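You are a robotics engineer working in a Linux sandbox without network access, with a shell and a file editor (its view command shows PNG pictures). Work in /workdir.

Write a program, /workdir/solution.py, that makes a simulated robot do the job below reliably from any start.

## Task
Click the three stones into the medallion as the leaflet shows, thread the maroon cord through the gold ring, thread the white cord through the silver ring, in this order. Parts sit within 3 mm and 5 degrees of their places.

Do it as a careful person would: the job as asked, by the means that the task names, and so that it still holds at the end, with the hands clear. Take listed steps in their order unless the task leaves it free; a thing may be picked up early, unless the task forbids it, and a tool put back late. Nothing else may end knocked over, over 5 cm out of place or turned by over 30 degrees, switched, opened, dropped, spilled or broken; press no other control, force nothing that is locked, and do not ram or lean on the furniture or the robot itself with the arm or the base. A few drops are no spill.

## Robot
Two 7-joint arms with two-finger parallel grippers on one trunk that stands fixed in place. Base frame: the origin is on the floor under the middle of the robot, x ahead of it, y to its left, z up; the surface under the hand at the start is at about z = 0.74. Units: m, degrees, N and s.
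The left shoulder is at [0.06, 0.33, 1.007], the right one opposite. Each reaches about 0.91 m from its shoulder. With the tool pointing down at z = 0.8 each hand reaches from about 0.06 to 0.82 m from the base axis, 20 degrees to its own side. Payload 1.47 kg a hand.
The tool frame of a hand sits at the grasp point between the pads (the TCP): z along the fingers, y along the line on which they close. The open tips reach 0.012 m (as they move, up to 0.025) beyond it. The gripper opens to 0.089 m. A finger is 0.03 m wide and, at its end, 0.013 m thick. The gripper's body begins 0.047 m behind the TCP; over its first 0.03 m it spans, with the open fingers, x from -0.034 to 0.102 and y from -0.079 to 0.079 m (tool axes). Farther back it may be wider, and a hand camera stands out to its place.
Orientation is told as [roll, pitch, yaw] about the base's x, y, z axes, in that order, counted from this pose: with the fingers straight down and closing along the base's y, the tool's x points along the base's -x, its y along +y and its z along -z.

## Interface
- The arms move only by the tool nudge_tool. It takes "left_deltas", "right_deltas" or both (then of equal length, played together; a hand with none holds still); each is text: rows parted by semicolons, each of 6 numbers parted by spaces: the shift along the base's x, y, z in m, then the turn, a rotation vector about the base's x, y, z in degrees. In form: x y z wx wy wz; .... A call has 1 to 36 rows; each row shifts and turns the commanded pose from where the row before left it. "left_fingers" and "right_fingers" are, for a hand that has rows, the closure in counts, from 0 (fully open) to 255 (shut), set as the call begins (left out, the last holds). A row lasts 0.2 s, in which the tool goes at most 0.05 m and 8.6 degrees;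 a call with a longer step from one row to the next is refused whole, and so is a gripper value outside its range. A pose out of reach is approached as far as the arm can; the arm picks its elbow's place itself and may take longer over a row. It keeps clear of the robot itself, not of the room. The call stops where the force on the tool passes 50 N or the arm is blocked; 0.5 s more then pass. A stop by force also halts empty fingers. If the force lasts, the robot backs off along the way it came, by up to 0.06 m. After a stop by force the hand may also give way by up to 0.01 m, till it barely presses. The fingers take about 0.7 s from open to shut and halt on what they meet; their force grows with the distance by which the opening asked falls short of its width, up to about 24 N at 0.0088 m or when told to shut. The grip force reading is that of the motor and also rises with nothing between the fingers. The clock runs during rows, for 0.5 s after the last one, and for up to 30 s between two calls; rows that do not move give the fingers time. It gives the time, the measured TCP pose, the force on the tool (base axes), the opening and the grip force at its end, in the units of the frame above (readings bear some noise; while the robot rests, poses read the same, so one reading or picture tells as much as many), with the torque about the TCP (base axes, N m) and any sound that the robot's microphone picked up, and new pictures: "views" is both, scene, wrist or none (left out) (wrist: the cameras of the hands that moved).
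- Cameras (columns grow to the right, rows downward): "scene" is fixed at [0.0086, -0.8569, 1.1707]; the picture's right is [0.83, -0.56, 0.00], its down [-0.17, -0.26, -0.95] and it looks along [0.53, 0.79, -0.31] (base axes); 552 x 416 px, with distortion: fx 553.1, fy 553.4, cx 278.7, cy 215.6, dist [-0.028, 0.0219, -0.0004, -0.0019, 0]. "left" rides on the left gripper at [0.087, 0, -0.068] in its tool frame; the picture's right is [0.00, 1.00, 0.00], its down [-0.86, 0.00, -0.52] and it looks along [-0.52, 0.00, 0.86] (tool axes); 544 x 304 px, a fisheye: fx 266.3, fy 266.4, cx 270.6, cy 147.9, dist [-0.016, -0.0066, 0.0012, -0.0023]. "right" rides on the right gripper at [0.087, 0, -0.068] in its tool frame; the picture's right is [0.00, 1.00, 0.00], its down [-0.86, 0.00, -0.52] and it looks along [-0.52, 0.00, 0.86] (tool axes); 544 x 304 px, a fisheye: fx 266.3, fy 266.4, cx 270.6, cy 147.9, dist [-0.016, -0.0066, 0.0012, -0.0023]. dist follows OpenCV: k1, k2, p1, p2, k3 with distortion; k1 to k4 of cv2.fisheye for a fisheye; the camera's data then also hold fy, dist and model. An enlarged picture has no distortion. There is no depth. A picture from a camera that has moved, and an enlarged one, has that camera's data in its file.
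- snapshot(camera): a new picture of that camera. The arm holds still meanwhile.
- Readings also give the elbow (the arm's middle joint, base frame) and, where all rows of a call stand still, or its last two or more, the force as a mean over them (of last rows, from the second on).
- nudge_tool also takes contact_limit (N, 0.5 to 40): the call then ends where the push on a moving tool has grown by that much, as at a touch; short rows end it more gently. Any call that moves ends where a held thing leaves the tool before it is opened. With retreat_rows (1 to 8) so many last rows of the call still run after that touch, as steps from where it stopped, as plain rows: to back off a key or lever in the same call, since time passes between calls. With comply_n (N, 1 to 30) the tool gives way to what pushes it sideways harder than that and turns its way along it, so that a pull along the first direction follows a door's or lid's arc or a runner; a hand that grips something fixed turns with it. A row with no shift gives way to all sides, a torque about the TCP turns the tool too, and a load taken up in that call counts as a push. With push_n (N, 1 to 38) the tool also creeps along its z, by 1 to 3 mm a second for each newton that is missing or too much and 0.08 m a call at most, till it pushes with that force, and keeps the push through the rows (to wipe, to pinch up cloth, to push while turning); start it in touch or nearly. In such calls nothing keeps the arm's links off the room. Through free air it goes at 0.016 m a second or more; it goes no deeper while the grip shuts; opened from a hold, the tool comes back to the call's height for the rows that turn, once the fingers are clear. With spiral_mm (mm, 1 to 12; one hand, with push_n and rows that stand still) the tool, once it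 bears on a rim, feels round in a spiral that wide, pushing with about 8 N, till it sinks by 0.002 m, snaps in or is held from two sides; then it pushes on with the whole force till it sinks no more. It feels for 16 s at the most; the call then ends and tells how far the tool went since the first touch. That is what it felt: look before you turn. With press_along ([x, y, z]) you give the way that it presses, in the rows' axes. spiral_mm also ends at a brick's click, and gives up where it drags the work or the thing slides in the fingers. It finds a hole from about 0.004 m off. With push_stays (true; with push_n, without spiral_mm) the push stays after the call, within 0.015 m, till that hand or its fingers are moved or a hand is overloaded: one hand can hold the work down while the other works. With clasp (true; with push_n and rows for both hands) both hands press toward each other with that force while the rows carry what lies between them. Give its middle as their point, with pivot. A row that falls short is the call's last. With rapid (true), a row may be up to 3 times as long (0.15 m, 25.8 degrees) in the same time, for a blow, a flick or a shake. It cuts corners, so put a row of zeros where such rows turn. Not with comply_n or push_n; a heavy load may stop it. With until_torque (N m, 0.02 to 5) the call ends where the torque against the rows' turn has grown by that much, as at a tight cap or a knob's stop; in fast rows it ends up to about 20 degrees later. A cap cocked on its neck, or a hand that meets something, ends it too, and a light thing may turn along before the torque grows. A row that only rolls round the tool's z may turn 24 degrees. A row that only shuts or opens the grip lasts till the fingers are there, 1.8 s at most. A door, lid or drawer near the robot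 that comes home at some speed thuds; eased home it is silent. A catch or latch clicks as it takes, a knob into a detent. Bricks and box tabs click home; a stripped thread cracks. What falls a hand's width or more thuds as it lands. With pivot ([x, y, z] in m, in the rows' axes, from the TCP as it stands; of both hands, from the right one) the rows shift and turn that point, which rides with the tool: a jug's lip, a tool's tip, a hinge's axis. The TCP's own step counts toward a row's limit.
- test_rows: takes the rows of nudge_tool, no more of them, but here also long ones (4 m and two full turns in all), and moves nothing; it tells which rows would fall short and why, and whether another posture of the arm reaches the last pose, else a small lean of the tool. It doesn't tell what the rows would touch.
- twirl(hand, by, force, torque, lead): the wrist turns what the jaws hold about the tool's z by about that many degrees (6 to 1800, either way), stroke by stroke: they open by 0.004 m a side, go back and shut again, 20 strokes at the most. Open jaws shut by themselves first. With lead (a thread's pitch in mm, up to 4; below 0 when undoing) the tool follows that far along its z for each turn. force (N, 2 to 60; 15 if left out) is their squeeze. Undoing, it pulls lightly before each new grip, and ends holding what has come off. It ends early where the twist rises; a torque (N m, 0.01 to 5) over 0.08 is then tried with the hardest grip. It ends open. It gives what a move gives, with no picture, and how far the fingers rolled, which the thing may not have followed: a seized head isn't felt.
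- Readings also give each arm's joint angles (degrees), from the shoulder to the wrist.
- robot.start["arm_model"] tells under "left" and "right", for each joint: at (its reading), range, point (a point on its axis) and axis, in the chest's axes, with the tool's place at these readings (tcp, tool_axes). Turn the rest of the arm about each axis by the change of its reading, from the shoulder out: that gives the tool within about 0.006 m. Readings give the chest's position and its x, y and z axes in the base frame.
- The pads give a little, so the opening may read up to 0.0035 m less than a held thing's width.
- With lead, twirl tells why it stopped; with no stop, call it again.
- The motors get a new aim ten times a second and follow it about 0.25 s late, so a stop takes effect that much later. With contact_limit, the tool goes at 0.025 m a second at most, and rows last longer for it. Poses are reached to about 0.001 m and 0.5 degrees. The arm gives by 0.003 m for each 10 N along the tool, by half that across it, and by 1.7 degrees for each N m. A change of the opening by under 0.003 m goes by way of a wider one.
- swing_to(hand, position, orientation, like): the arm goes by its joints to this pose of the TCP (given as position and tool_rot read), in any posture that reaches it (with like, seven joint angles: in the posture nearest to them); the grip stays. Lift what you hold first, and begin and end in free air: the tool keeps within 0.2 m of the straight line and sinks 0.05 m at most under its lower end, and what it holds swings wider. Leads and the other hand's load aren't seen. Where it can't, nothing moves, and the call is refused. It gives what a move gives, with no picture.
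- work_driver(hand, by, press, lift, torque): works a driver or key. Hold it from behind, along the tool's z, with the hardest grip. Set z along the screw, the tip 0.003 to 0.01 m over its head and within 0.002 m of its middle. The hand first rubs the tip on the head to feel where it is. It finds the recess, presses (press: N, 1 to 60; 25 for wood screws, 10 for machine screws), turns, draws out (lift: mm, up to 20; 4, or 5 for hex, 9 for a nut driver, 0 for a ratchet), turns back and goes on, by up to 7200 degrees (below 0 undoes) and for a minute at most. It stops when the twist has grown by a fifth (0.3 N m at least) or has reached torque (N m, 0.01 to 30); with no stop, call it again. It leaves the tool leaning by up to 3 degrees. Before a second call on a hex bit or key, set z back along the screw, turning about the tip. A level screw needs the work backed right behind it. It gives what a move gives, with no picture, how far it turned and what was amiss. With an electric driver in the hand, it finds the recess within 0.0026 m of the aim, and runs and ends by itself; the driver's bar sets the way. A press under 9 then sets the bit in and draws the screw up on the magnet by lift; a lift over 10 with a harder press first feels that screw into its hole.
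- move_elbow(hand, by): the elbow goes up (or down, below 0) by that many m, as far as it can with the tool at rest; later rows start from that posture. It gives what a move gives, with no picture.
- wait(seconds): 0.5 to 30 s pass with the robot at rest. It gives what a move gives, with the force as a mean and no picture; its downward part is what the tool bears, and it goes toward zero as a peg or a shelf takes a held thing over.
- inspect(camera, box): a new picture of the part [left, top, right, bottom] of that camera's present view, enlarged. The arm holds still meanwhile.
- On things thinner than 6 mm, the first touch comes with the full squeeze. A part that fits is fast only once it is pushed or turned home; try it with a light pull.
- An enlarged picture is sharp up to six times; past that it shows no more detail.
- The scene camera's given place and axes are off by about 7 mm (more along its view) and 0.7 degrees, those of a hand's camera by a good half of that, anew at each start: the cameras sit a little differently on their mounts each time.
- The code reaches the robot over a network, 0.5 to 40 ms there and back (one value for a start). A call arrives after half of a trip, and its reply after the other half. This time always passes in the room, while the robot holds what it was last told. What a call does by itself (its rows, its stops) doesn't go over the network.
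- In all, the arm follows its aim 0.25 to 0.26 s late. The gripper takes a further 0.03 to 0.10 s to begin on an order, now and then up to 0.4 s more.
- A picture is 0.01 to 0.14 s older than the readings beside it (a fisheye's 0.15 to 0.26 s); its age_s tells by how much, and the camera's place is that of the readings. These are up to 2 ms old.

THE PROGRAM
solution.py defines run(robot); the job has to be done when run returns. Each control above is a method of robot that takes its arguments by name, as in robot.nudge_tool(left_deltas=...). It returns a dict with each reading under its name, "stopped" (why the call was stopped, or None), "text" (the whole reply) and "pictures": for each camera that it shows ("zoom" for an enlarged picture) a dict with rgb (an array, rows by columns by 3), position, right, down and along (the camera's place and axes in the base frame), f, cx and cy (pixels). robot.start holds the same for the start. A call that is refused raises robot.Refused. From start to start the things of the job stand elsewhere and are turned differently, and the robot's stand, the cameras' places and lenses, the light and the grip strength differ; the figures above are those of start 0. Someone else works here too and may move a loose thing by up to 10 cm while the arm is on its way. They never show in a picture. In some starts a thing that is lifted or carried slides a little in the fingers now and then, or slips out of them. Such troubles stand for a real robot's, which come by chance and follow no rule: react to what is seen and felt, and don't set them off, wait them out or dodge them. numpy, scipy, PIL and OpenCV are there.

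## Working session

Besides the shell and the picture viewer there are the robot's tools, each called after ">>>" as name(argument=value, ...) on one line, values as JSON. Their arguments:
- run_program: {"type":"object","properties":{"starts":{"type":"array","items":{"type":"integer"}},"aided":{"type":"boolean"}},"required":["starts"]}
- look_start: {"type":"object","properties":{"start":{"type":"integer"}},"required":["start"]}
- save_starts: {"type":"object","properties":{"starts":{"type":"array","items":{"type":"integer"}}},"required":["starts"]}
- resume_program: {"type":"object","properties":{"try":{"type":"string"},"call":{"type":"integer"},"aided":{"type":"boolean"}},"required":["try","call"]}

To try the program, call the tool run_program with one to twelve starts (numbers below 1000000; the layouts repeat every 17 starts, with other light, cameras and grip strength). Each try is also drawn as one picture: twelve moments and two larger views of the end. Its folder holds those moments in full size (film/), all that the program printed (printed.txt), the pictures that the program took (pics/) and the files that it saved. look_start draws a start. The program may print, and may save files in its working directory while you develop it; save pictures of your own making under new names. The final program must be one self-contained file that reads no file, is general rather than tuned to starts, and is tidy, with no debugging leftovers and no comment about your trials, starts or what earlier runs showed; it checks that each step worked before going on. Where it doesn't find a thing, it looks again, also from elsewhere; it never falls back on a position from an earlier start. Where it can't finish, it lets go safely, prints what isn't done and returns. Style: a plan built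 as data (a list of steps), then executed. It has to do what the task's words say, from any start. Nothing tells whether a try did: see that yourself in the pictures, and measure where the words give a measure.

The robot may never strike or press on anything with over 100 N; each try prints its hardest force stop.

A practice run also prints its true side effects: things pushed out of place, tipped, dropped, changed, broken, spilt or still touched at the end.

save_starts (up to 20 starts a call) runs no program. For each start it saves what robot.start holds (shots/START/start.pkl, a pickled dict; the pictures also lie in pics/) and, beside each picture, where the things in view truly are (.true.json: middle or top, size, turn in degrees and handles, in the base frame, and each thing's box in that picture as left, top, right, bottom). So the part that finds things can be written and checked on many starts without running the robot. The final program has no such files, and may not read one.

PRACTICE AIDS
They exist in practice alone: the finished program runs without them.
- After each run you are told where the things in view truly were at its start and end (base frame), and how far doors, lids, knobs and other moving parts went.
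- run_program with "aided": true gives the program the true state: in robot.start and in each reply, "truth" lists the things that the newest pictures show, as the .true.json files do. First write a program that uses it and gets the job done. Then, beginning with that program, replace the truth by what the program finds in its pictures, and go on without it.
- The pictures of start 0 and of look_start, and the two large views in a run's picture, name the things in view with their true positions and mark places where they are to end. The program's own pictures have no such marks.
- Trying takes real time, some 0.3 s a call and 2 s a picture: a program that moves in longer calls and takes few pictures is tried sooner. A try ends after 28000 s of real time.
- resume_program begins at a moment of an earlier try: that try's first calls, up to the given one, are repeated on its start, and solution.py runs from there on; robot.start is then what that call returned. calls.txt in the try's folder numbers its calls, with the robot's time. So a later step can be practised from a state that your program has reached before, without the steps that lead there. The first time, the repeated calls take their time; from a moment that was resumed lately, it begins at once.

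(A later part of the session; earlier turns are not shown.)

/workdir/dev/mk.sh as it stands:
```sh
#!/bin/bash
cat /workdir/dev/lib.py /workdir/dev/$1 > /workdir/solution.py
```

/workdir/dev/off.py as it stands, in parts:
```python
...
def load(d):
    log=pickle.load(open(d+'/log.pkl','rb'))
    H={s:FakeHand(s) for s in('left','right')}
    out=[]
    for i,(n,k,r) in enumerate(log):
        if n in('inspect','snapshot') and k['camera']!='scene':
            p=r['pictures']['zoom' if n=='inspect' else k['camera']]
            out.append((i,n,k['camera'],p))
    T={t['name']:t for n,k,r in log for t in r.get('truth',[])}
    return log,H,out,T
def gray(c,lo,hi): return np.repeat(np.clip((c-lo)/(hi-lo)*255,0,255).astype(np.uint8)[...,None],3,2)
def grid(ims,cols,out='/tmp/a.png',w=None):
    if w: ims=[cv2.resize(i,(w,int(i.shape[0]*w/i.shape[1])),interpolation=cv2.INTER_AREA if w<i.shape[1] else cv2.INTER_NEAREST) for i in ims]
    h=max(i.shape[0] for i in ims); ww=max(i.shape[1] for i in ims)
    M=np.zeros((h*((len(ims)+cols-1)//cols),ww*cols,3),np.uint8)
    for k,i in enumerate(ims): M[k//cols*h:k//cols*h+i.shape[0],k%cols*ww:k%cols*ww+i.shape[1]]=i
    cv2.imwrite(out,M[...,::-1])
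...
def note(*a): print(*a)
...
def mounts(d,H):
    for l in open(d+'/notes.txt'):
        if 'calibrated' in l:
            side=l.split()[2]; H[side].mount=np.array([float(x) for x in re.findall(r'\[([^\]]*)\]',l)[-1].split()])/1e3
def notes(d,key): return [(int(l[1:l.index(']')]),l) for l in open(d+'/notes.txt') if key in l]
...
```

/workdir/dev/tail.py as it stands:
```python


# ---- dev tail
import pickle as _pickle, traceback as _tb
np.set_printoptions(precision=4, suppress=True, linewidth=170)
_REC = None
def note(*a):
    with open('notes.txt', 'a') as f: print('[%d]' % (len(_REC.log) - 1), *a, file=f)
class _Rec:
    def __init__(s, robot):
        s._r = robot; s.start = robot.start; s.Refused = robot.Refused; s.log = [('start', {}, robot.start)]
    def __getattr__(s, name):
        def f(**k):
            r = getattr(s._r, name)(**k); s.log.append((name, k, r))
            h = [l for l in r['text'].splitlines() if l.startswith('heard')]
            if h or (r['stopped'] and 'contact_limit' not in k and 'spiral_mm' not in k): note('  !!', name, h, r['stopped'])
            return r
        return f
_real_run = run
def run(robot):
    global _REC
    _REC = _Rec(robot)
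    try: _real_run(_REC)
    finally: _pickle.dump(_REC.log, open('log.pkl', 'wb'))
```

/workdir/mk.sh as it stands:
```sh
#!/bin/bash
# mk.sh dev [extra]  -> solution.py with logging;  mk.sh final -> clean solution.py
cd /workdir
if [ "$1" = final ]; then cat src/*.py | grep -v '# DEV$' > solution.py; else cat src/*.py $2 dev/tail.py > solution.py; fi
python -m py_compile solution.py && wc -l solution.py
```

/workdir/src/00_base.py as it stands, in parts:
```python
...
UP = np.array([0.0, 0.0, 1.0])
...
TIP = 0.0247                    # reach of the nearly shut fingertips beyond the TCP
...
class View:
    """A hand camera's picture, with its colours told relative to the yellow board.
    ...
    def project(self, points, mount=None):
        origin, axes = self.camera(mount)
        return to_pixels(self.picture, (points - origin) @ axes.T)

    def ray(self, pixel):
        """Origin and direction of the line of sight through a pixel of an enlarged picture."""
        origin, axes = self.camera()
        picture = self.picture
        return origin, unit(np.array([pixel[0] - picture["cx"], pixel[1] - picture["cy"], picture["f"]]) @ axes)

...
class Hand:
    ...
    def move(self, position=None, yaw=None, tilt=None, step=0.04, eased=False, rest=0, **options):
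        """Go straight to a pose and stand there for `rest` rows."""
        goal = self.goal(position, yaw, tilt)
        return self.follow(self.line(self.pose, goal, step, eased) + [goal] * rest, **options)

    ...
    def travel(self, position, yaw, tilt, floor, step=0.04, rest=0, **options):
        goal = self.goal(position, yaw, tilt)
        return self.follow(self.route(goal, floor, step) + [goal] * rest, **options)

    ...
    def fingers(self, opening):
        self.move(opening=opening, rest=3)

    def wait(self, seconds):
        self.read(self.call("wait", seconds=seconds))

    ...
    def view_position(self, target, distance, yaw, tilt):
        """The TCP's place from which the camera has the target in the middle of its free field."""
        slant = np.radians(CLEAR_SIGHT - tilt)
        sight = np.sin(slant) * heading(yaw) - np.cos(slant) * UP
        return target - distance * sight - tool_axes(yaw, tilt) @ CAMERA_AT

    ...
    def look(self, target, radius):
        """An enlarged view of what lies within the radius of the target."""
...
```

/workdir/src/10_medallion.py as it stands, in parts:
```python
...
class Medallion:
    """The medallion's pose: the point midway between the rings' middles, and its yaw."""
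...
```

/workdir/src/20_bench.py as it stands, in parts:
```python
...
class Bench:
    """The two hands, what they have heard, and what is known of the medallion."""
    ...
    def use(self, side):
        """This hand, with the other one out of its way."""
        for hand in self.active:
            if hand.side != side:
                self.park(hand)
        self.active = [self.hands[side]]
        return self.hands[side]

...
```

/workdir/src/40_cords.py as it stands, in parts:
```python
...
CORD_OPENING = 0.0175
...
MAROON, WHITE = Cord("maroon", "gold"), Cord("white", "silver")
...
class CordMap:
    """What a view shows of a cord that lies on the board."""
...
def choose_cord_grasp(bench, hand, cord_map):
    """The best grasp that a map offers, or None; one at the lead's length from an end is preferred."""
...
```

View /workdir/runs/017_start36/film.png

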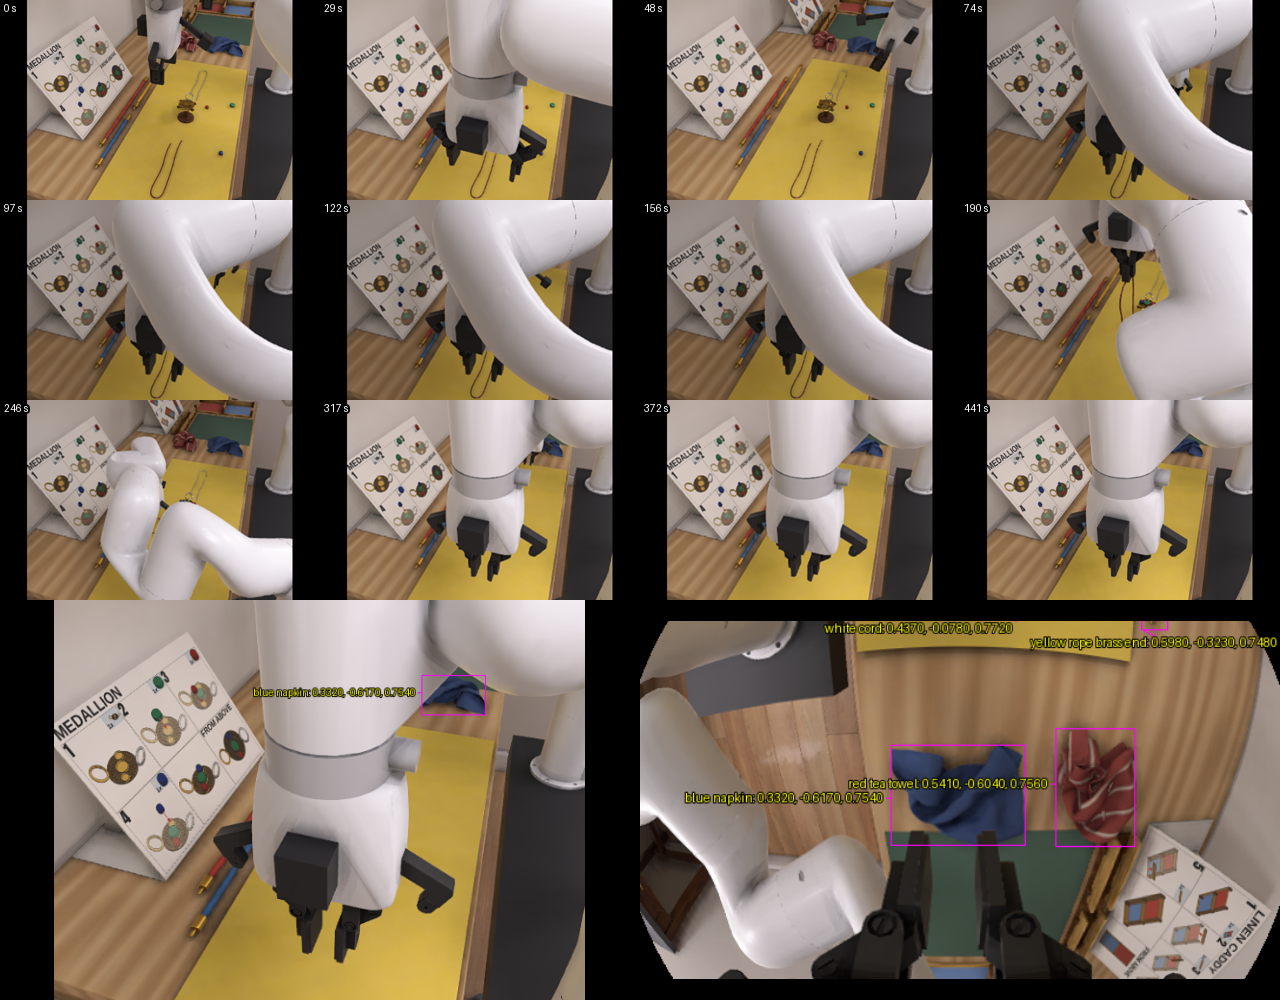

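```bash
cd /workdir/dev && cat > e27.py <<'EOF'
from off import *
import sys
d=sys.argv[1]; log,H,V,T=load(d)
a,b=int(sys.argv[2]),int(sys.argv[3]); side=sys.argv[4]; name=sys.argv[5]
for i in range(a,b):
    n,k,r=log[i]
    if side+'_position' in r:
        c=[t for t in r.get('truth',[]) if t['name']==name+' cord']
        print(i,n[:5],r['time_s'],r[side+'_position'],'w',r[side+'_width'],r[side+'_gripper_force'],'top',c and c[0]['top_z'],(r['stopped'] or '')[:50])
EOF
python e27.py ../runs/017_start36 108 130 left maroon; python e27.py ../runs/017_start36 139 170 left maroon | head -12;  python e27.py ../runs/017_start36 192 213 right white
cat > show.py <<'EOF'
from off import *
import sys
d=sys.argv[1]; log=pickle.load(open(d+'/log.pkl','rb')); ims=[]
cols=int(sys.argv[2]); w=int(sys.argv[3])
idx=[]
for a in sys.argv[4:]:
    if '-' in a: x,y=map(int,a.split('-')); idx+=[i for i in range(x,min(y+1,len(log))) if log[i][0] in('inspect','snapshot')]
    else: idx.append(int(a))
for i in idx:
    p=list(log[i][2]['pictures'].values())[0]; im=np.array(p['rgb']); im=cv2.resize(im,(w,w*im.shape[0]//im.shape[1]),interpolation=cv2.INTER_AREA)
    cv2.putText(im,str(i),(3,14),0,0.5,(0,255,255),1); ims.append(im)
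grid(ims,cols)
EOF
python show.py ../runs/017_start36 6 260 105 107 115 126 130-136 162 172-186 199 206 247 258-267
```

```text
108 nudge 181.2 [0.3772, 0.296, 0.784] w 0.0176 0.1 top 0.753 
109 nudge 183.0 [0.3782, 0.2971, 0.7773] w 0.0176 0.0 top 0.753 stopped in row 7 (left hand): the force on the too
110 nudge 184.3 [0.3783, 0.2972, 0.7778] w 0.0007 27.9 top 0.754 
111 nudge 185.9 [0.3772, 0.2973, 0.7967] w 0.0004 27.6 top 0.772 
112 nudge 189.8 [0.3782, 0.2967, 1.1302] w 0.0 27.7 top 1.106 
113 nudge 193.1 [0.434, 0.1602, 1.0499] w 0.0 23.4 top 1.029 
114 wait 195.2 [0.4339, 0.1602, 1.0499] w 0.0 24.2 top 1.029 
116 wait 196.2 [0.4339, 0.1602, 1.0499] w 0.0 23.4 top 1.029 
118 wait 197.6 [0.4339, 0.1602, 1.0499] w 0.0 23.7 top 1.029 
120 nudge 201.6 [0.442, 0.0939, 1.0453] w 0.0 23.6 top 1.024 
121 wait 203.6 [0.442, 0.0939, 1.0453] w 0.0 24.2 top 1.024 
123 wait 204.7 [0.442, 0.0939, 1.0453] w 0.0 22.9 top 1.024 
125 wait 206.0 [0.442, 0.0939, 1.0453] w 0.0 23.8 top 1.024 
127 nudge 208.8 [0.4407, 0.0945, 1.0057] w 0.0 22.8 top 0.83 stopped in row 11 (left hand): the held thing left
128 nudge 210.1 [0.4422, 0.0925, 1.1314] w 0.0 22.9 top 0.83 
129 nudge 217.8 [0.3913, 0.1153, 1.1171] w 0.0 23.4 top 0.83 
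139 nudge 241.7 [0.5035, 0.0929, 0.7842] w 0.0178 0.0 top 0.83 
140 nudge 243.5 [0.5053, 0.0945, 0.7773] w 0.0178 0.0 top 0.83 stopped in row 6 (left hand): the force on the too
141 nudge 244.9 [0.5054, 0.0945, 0.7777] w 0.0013 27.7 top 0.83 
142 nudge 246.4 [0.5062, 0.0944, 0.7978] w 0.0007 27.9 top 0.83 
143 nudge 250.3 [0.5048, 0.0956, 1.1304] w 0.0007 27.6 top 1.107 
144 nudge 253.1 [0.4336, 0.1595, 1.0501] w 0.0007 27.1 top 1.028 
145 wait 255.1 [0.4337, 0.1593, 1.0502] w 0.0007 27.5 top 1.029 
147 wait 256.2 [0.4337, 0.1593, 1.0502] w 0.0007 27.6 top 1.029 
149 wait 257.6 [0.4337, 0.1593, 1.0502] w 0.0007 27.7 top 1.028 
151 wait 259.2 [0.4337, 0.1593, 1.0502] w 0.0007 27.2 top 1.028 
153 nudge 263.6 [0.4325, 0.0854, 1.0456] w 0.0007 27.3 top 1.024 
154 wait 265.6 [0.4324, 0.0854, 1.0455] w 0.0007 27.0 top 1.024 
192 nudge 318.5 [0.376, -0.2823, 0.7835] w 0.0175 0.1 top 0.753 
193 nudge 320.3 [0.3762, -0.284, 0.7776] w 0.0175 0.0 top 0.753 stopped in row 6 (right hand): the force on the to
194 nudge 321.6 [0.3761, -0.2841, 0.7782] w 0.0003 28.1 top 0.754 
195 nudge 323.1 [0.3761, -0.2848, 0.7978] w 0.0003 27.3 top 0.774 
196 nudge 327.1 [0.3753, -0.2834, 1.1305] w 0.0001 26.8 top 1.107 
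197 nudge 330.6 [0.4437, -0.1466, 1.0507] w 0.0001 25.6 top 1.025 
198 wait 332.6 [0.4436, -0.1466, 1.0507] w 0.0001 25.8 top 1.025 
200 wait 333.7 [0.4436, -0.1466, 1.0507] w 0.0001 25.4 top 1.025 
202 wait 335.1 [0.4436, -0.1467, 1.0507] w 0.0001 25.9 top 1.025 
204 nudge 337.3 [0.4532, -0.1511, 1.0445] w 0.0001 25.3 top 1.019 
205 wait 339.4 [0.4532, -0.1511, 1.0445] w 0.0001 25.4 top 1.019 
207 wait 340.4 [0.4532, -0.1511, 1.0445] w 0.0001 25.4 top 1.019 
209 wait 341.8 [0.4532, -0.1511, 1.0445] w 0.0001 25.5 top 1.019 
211 nudge 343.3 [0.4523, -0.1503, 1.1309] w 0.0001 21.0 top 0.756 stopped in row 3 (right hand): the held thing left
212 nudge 351.0 [0.3987, -0.1052, 1.117] w 0.0001 21.1 top 0.756 
```

View /tmp/a.png

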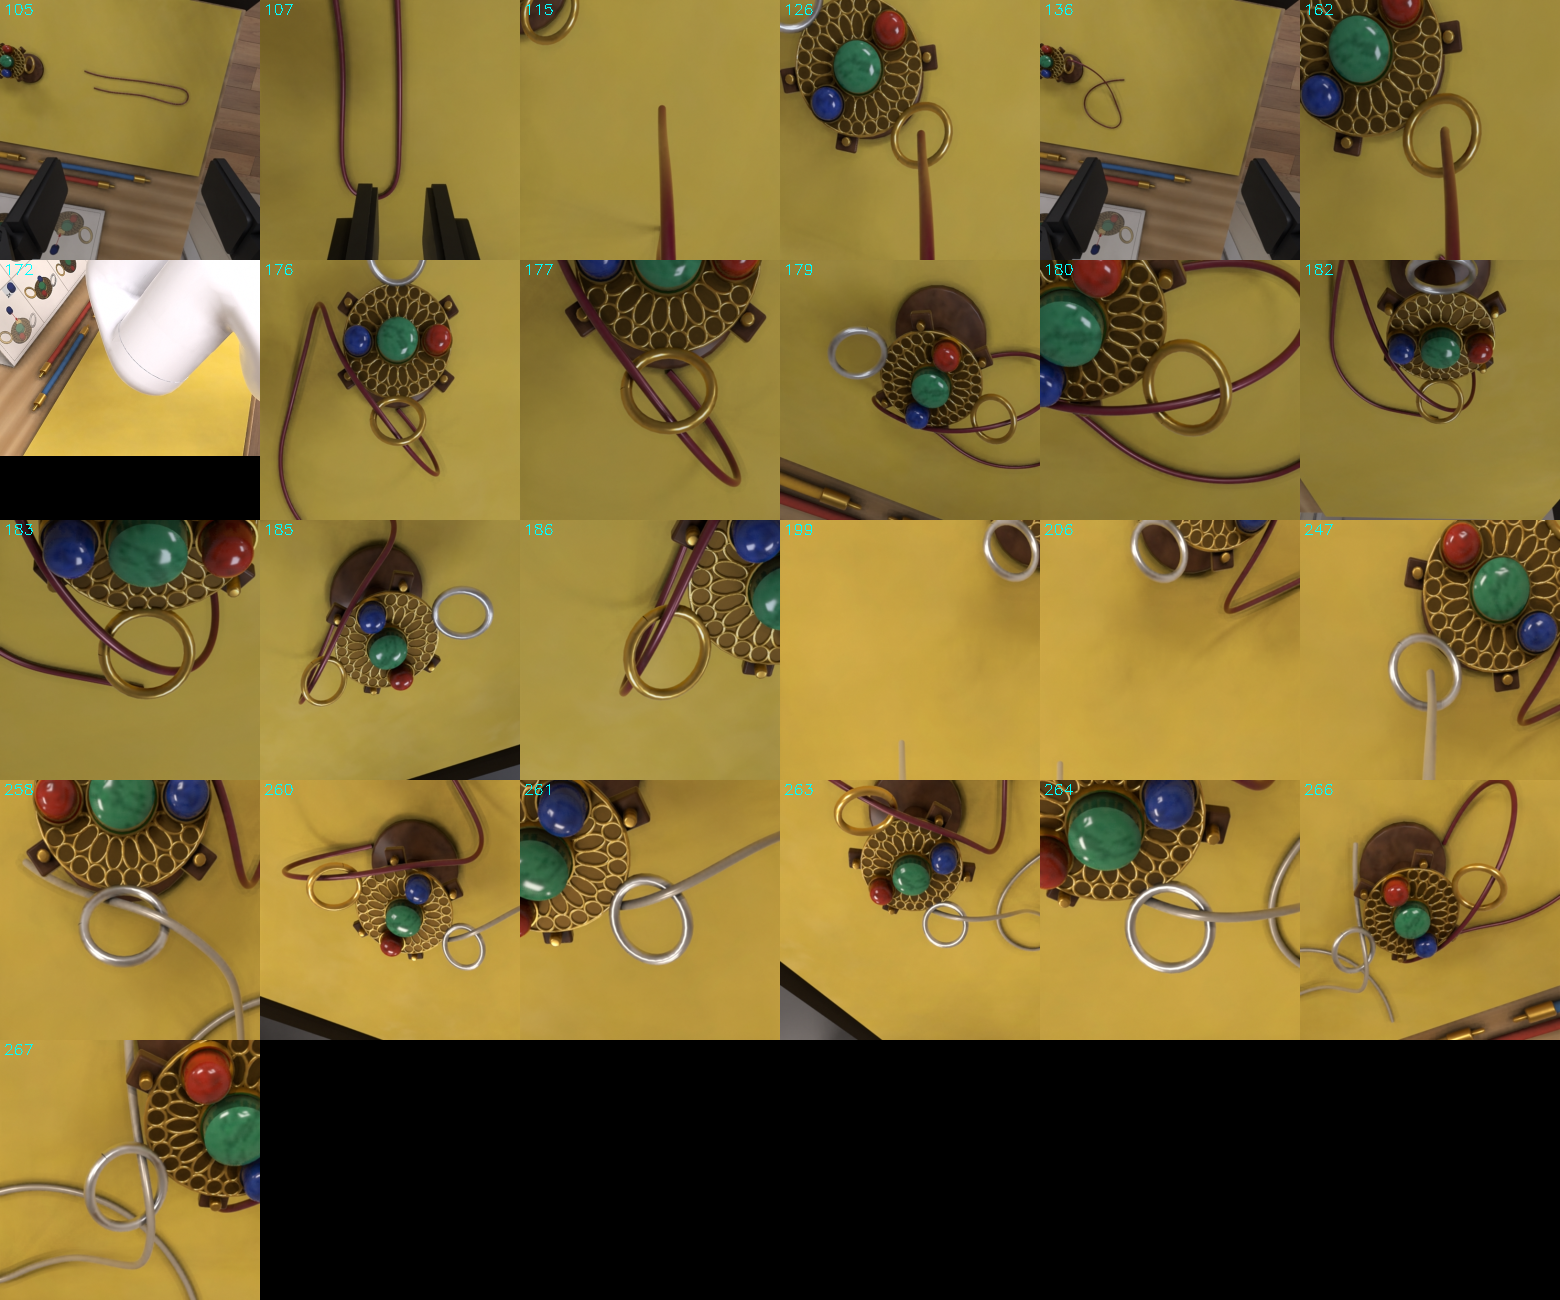

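```bash
cd /workdir && cat > dev/x_grip.py <<'EOF'


def run(robot):
    bench = Bench(robot)
    T = {t['name']: t for t in robot.start['truth']}
    M = np.array(T['gold medallion']['centre']); bench.medallion = Medallion(np.array([M[0], M[1], 0.8205]), 0.0); bench.headroom = 0.1
    hand = bench.use('right')
    seed = int(abs(robot.start['pictures']['scene']['f']) * 1000) % 6
    variants = [(0, 255, 0), (8, 255, 0), (0, 253, 0), (8, 253, 0), (20, 255, 0), (4, 250, 0)]
    variants = variants[seed:] + variants[:seed]
    for k, (push, counts, tilt) in enumerate(variants):
        spot = M + [0, -0.22, -0.068]
        hand.travel(hand.view_position(spot, 0.3, -10, 22), -10, 22, bench.safe_z, opening=0.089, rest=1)
        cm = CordMap(hand.look(spot, 0.3), bench.medallion, WHITE, spot, (0.2, 0.26))
        g = choose_cord_grasp(bench, hand, cm)
        place = g.strand[g.index]
        hand.travel(place + (TIP + 0.008) * UP, g.yaw, 0, bench.safe_z, opening=CORD_OPENING, rest=1)
        hand.move(place + (TIP - 0.006) * UP, step=0.0015, contact_limit=2)
        z0 = hand.position[2]
        opts = dict(right_fingers=counts)
        if push:
            hand.move(rest=3, push_n=push, push_stays=True)
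            opts.update(push_n=push)
        z1 = hand.position[2]
        hand.move(rest=4, **opts)
        r = _REC.log[-1][2]
        out = ['z %.1f %.1f %.1f' % tuple(1e3 * (z - 0.752) for z in (z0, z1, hand.position[2])), r['right_wrist_force'][2], (hand.width, r['right_gripper_force'])]
        hand.move(hand.aim + 0.02 * UP, step=0.005); out.append((hand.width, _REC.log[-1][2]['right_gripper_force']))
        hand.move(hand.aim + 0.05 * UP, step=0.02); out.append((hand.width, _REC.log[-1][2]['right_gripper_force']))
        for _ in range(2):
            hand.wait(4); out.append((hand.width, _REC.log[-1][2]['right_gripper_force']))
        hand.look(hand.position + hand.axes @ [0.012, 0, TIP], 0.01)
        note('variant', push, counts, *out)
        hand.move(place + (TIP + 0.006) * UP, step=0.02)
        hand.fingers(0.015)
EOF
./mk.sh dev dev/x_grip.py
```

```text
1135 solution.py
```

>>> run_program(starts=[36,43,44], aided=true)

```text
start 36: the program ran to its end; ended at 196 s after 78 calls; force stops 1, the hardest at 50 N; side effects: none; picture: runs/018_start36/film.png
truly, at the start (base frame, m): green stone middle [0.241, -0.115, 0.757], turned 124.0 degrees; red stone middle [0.332, -0.073, 0.757], turned 28.0 degrees; blue stone middle [0.248, 0.139, 0.757], turned 166.0 degrees; maroon cord middle [0.394, 0.244, 0.753]; gold ring top [0.395, 0.044, 0.821], turned 0.0 degrees; white cord middle [0.394, -0.232, 0.753]; silver ring top [0.395, -0.034, 0.821], turned -180.0 degrees; gold medallion middle [0.395, 0.005, 0.821], turned -90.0 degrees; blue rope middle [0.598, 0.175, 0.747]; blue rope brass end middle [0.598, 0.288, 0.748], turned -1.0 degrees; yellow work board middle [0.385, 0.005, 0.778], turned -90.0 degrees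; red rope brass end middle [0.628, 0.208, 0.748], turned -1.0 degrees; blue rope brass end middle [0.598, 0.062, 0.748], turned 178.0 degrees; yellow rope brass end middle [0.598, -0.007, 0.748], turned -1.0 degrees; red rope middle [0.628, 0.005, 0.746]
truly, at the end (base frame, m): green stone middle [0.241, -0.115, 0.757], turned 124.0 degrees; red stone middle [0.332, -0.073, 0.757], turned 28.0 degrees; blue stone middle [0.248, 0.139, 0.757], turned 166.0 degrees; maroon cord middle [0.394, 0.244, 0.753]; gold ring top [0.395, 0.044, 0.821], turned 0.0 degrees; white cord middle [0.384, -0.245, 0.754]; silver ring top [0.395, -0.034, 0.821], turned -180.0 degrees; yellow rope brass end middle [0.598, -0.323, 0.748], turned 178.0 degrees; yellow rope middle [0.598, -0.165, 0.747]; red rope brass end middle [0.628, -0.198, 0.748], turned 178.0 degrees; yellow work board middle [0.385, 0.005, 0.778], turned -90.0 degrees; gold medallion middle [0.395, 0.005, 0.821], turned -90.0 degrees; yellow rope brass end middle [0.598, -0.007, 0.748], turned -1.0 degrees; blue napkin middle [0.332, -0.617, 0.754]; red rope middle [0.628, 0.005, 0.746]; red tea towel middle [0.541, -0.604, 0.756]

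start 43: the program ran to its end; ended at 197 s after 77 calls; force stops 1, the hardest at 50 N; side effects: nk white cord is still touched; picture: runs/018_start43/film.png
truly, at the start (base frame, m): green stone middle [0.328, -0.115, 0.757], turned 68.0 degrees; red stone middle [0.29, -0.109, 0.757], turned -172.0 degrees; blue stone middle [0.396, 0.11, 0.757], turned -35.0 degrees; maroon cord middle [0.444, 0.144, 0.753]; gold ring top [0.445, -0.056, 0.821], turned 0.0 degrees; white cord middle [0.444, -0.332, 0.753]; silver ring top [0.445, -0.134, 0.821], turned -180.0 degrees; gold medallion middle [0.445, -0.095, 0.821], turned -90.0 degrees; yellow work board middle [0.435, -0.095, 0.778], turned -90.0 degrees; yellow rope middle [0.648, -0.265, 0.747]; red rope brass end middle [0.678, -0.298, 0.748], turned 178.0 degrees; yellow rope brass end middle [0.648, -0.107, 0.748], turned -1.0 degrees; yellow rope brass end middle [0.648, -0.423, 0.748], turned 178.0 degrees; red rope middle [0.678, -0.095, 0.746]; blue rope brass end middle [0.648, -0.038, 0.748], turned 178.0 degrees; blue rope middle [0.648, 0.075, 0.747]
truly, at the end (base frame, m): green stone middle [0.328, -0.115, 0.757], turned 68.0 degrees; red stone middle [0.29, -0.109, 0.757], turned -172.0 degrees; blue stone middle [0.396, 0.11, 0.757], turned -35.0 degrees; maroon cord middle [0.444, 0.144, 0.753]; gold ring top [0.445, -0.056, 0.821], turned 0.0 degrees; white cord middle [0.449, -0.341, 0.757]; silver ring top [0.445, -0.134, 0.821], turned -180.0 degrees; yellow rope brass end middle [0.648, -0.423, 0.748], turned 178.0 degrees; yellow rope middle [0.648, -0.265, 0.747]; red rope brass end middle [0.678, -0.298, 0.748], turned 178.0 degrees; gold medallion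 middle [0.445, -0.095, 0.821], turned -90.0 degrees; blue napkin middle [0.382, -0.717, 0.754]; yellow work board middle [0.435, -0.095, 0.778], turned -90.0 degrees; red tea towel middle [0.592, -0.704, 0.756]; yellow rope brass end middle [0.648, -0.107, 0.748], turned -1.0 degrees; red rope middle [0.678, -0.095, 0.746]

start 44: the program ran to its end; ended at 191 s after 77 calls; force stops 0; side effects: none; picture: runs/018_start44/film.png
truly, at the start (base frame, m): green stone middle [0.276, -0.002, 0.757], turned -102.0 degrees; red stone middle [0.257, 0.073, 0.757], turned -82.0 degrees; blue stone middle [0.296, -0.119, 0.757], turned -145.0 degrees; maroon cord middle [0.394, 0.194, 0.753]; gold ring top [0.395, -0.006, 0.821], turned 0.0 degrees; white cord middle [0.394, -0.282, 0.753]; silver ring top [0.395, -0.084, 0.821], turned -180.0 degrees; gold medallion middle [0.395, -0.045, 0.821], turned -90.0 degrees; blue rope middle [0.598, 0.125, 0.747]; blue rope brass end middle [0.598, 0.238, 0.748], turned -1.0 degrees; red rope brass end middle [0.628, 0.158, 0.748], turned -1.0 degrees; yellow work board middle [0.385, -0.045, 0.778], turned -90.0 degrees; blue rope brass end middle [0.598, 0.012, 0.748], turned 178.0 degrees; yellow rope brass end middle [0.598, -0.057, 0.748], turned -1.0 degrees; red rope middle [0.628, -0.045, 0.746]
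truly, at the end (base frame, m): green stone middle [0.276, -0.002, 0.757], turned -102.0 degrees; red stone middle [0.257, 0.073, 0.757], turned -82.0 degrees; blue stone middle [0.296, -0.119, 0.757], turned -145.0 degrees; maroon cord middle [0.394, 0.194, 0.753]; gold ring top [0.395, -0.006, 0.821], turned 0.0 degrees; white cord middle [0.385, -0.302, 0.754]; silver ring top [0.395, -0.084, 0.821], turned -180.0 degrees; yellow rope brass end middle [0.598, -0.373, 0.748], turned 178.0 degrees; yellow rope middle [0.598, -0.215, 0.747]; red rope brass end middle [0.628, -0.248, 0.748], turned 178.0 degrees; blue napkin middle [0.332, -0.667, 0.754]; yellow work board middle [0.385, -0.045, 0.778], turned -90.0 degrees; gold medallion middle [0.395, -0.045, 0.821], turned -90.0 degrees; red tea towel middle [0.541, -0.654, 0.756]; yellow rope brass end middle [0.598, -0.057, 0.748], turned -1.0 degrees; red rope middle [0.628, -0.045, 0.746]
```

```bash
cd /workdir; for s in 36 43 44; do grep -h 'variant\|!!' runs/018_start$s/notes.txt | cut -c1-170; echo; done; cd dev; python show.py ../runs/018_start36 6 300 $(grep variant ../runs/018_start36/notes.txt | sed 's/\[\([0-9]*\)\].*/\1/')
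```

```text
[11] variant 0 253 z 25.2 25.2 25.6 1.2 (0.0007, 28.2) (0.0007, 28.0) (0.0004, 28.4) (0.0001, 27.5) (0.0001, 26.8)
[24] variant 8 253 z 25.2 25.1 24.7 8.3 (0.0016, 27.8) (0.0016, 28.1) (0.0016, 28.3) (0.0016, 27.6) (0.0016, 27.8)
[32]   !! nudge_tool [] stopped in row 4 (right hand): the force on the tool passed its limit at 50 N (the readings are from after the stop); the commanded pose is now th
[37] variant 20 255 z 25.1 25.0 25.1 2.8 (0.0011, 27.9) (0.0011, 28.0) (0.0011, 27.7) (0.0008, 27.8) (0.0008, 27.7)
[50] variant 4 250 z 25.3 25.2 24.8 4.1 (0.0018, 10.5) (0.0018, 10.8) (0.0018, 10.2) (0.0018, 9.9) (0.0018, 10.1)
[62] variant 0 255 z 25.4 25.4 26.0 1.2 (0.0017, 27.9) (0.0017, 28.0) (0.0017, 27.8) (0.0017, 28.0) (0.0017, 28.0)
[76] variant 8 255 z 25.3 25.2 25.0 7.0 (0.0018, 27.8) (0.0018, 27.5) (0.0018, 27.6) (0.0018, 27.6) (0.0018, 27.9)

[7]   !! nudge_tool [] stopped in row 3 (right hand): the force on the tool passed its limit at 50 N (the readings are from after the stop); the commanded pose is now the
[12] variant 20 255 z 25.4 25.2 25.0 1.7 (0.0017, 22.6) (0.0017, 22.6) (0.0014, 23.6) (0.0014, 23.0) (0.0007, 23.0)
[25] variant 4 250 z 25.2 25.2 24.6 4.8 (0.0024, 2.0) (0.0024, 2.0) (0.0024, 1.6) (0.0024, 1.1) (0.0024, 1.6)
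[37] variant 0 255 z 25.3 25.3 25.5 1.0 (0.0012, 22.7) (0.0012, 22.5) (0.0012, 22.7) (0.0012, 23.0) (0.0012, 23.2)
[50] variant 8 255 z 25.3 25.2 25.1 8.3 (0.0009, 23.0) (0.0009, 22.3) (0.0006, 22.7) (0.0006, 23.4) (0.0006, 22.5)
[62] variant 0 253 z 25.3 25.3 25.4 1.1 (0.0013, 22.7) (0.0013, 22.5) (0.0013, 23.3) (0.0008, 23.1) (0.0008, 22.7)
[75] variant 8 253 z 25.5 25.4 24.6 8.9 (0.0022, 7.9) (0.0022, 3.6) (0.0022, 2.9) (0.0022, 3.5) (0.0022, 3.0)

[11] variant 0 253 z 25.3 25.3 25.7 0.7 (0.0013, 27.9) (0.0011, 27.8) (0.0011, 28.3) (0.0011, 27.3) (0.0011, 27.9)
[24] variant 8 253 z 25.2 25.1 24.8 6.8 (0.0022, 11.6) (0.0022, 10.5) (0.0022, 10.6) (0.0022, 10.2) (0.0022, 11.0)
[37] variant 20 255 z 25.5 25.2 24.4 18.4 (0.0019, 24.6) (0.001, 28.0) (0.001, 27.7) (0.001, 28.2) (0.001, 28.6)
[50] variant 4 250 z 25.3 25.2 24.6 5.0 (0.0023, 3.5) (0.0023, 3.8) (0.0023, 4.1) (0.0023, 4.3) (0.0023, 4.5)
[62] variant 0 255 z 25.3 25.3 25.6 0.1 (0.0012, 28.2) (0.0012, 28.0) (0.0006, 28.6) (0.0006, 27.7) (0.0006, 27.7)
[75] variant 8 255 z 25.4 25.3 25.2 6.3 (0.0012, 27.6) (0.0009, 28.0) (0.0009, 28.0) (0.0009, 27.4) (0.0009, 27.6)
```

View /tmp/a.png

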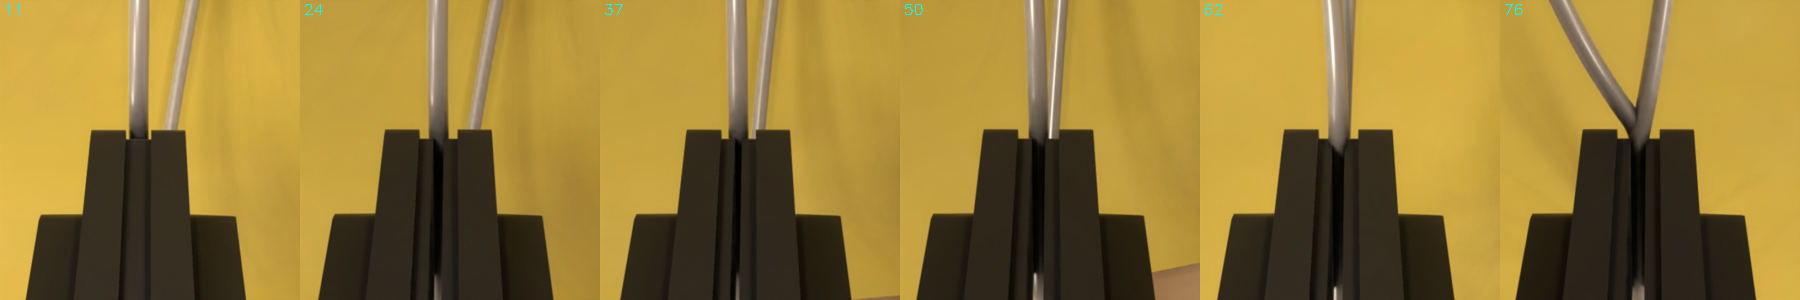

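```bash
cd /workdir/dev && cat > e28.py <<'EOF'
from off import *
import sys
def tip_pixel(view, cord, guess, reach):
    scale = view.scale(guess)
    signal = np.clip(cord.signal(view) / 0.5, 0, 1)
    down, across = np.mgrid[-int(0.006*scale):int(0.006*scale)+1, -int(0.006*scale):int(0.006*scale)+1] / scale
    best = np.zeros_like(signal)
    for lean in np.radians(np.arange(-40, 41, 10)):
        along, side = down * np.cos(lean) + across * np.sin(lean), across * np.cos(lean) - down * np.sin(lean)
        beside = (along > 0) & (along < 0.005) & (abs(abs(side) - 0.003) < 0.0005)
        parts = [(abs(side) < 0.0009) & (along > -0.0007) & (along < 0.005), beside & (side > 0), beside & (side < 0),
                 (abs(side) < 0.002) & (abs(along + 0.0025) < 0.0008)]
        on, *off = (cv2.filter2D(signal, -1, part / part.sum()) for part in parts)
        best = np.maximum(best, on - np.max(off, axis=0))
    rows, cols = np.indices(best.shape); c = view.project(guess)
    best *= np.hypot(cols - c[0], rows - c[1]) < reach * scale
    _, s, _, cell = cv2.minMaxLoc(best)
    return cell, s
ims=[]
for d in sys.argv[1:]:
    log,H,V,T=load(d); mounts(d,H)
    last=-9
    for i,l in notes(d,'  tip'):
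        if i-last==2: last=i; continue
        last=i
        side=log[i][1]['camera']; v=View(log[i][2]['pictures']['zoom'],H[side]); cord=MAROON if side=='left' else WHITE
        o,r=v.ray((v.picture['cx'],v.picture['cy'])); 
        cell,s=tip_pixel(v,cord,o+r*0.27,1)
        im=gray(cord.signal(v),0,1); cv2.circle(im,cell,10,(255,0,0),2); cv2.putText(im,'%d %.2f'%(i,s),(5,40),0,1.4,(0,255,255),3)
        ims.append(im)
grid(ims,7,w=230)
EOF
python e28.py ../runs/017*
```

```text
(no output)
```

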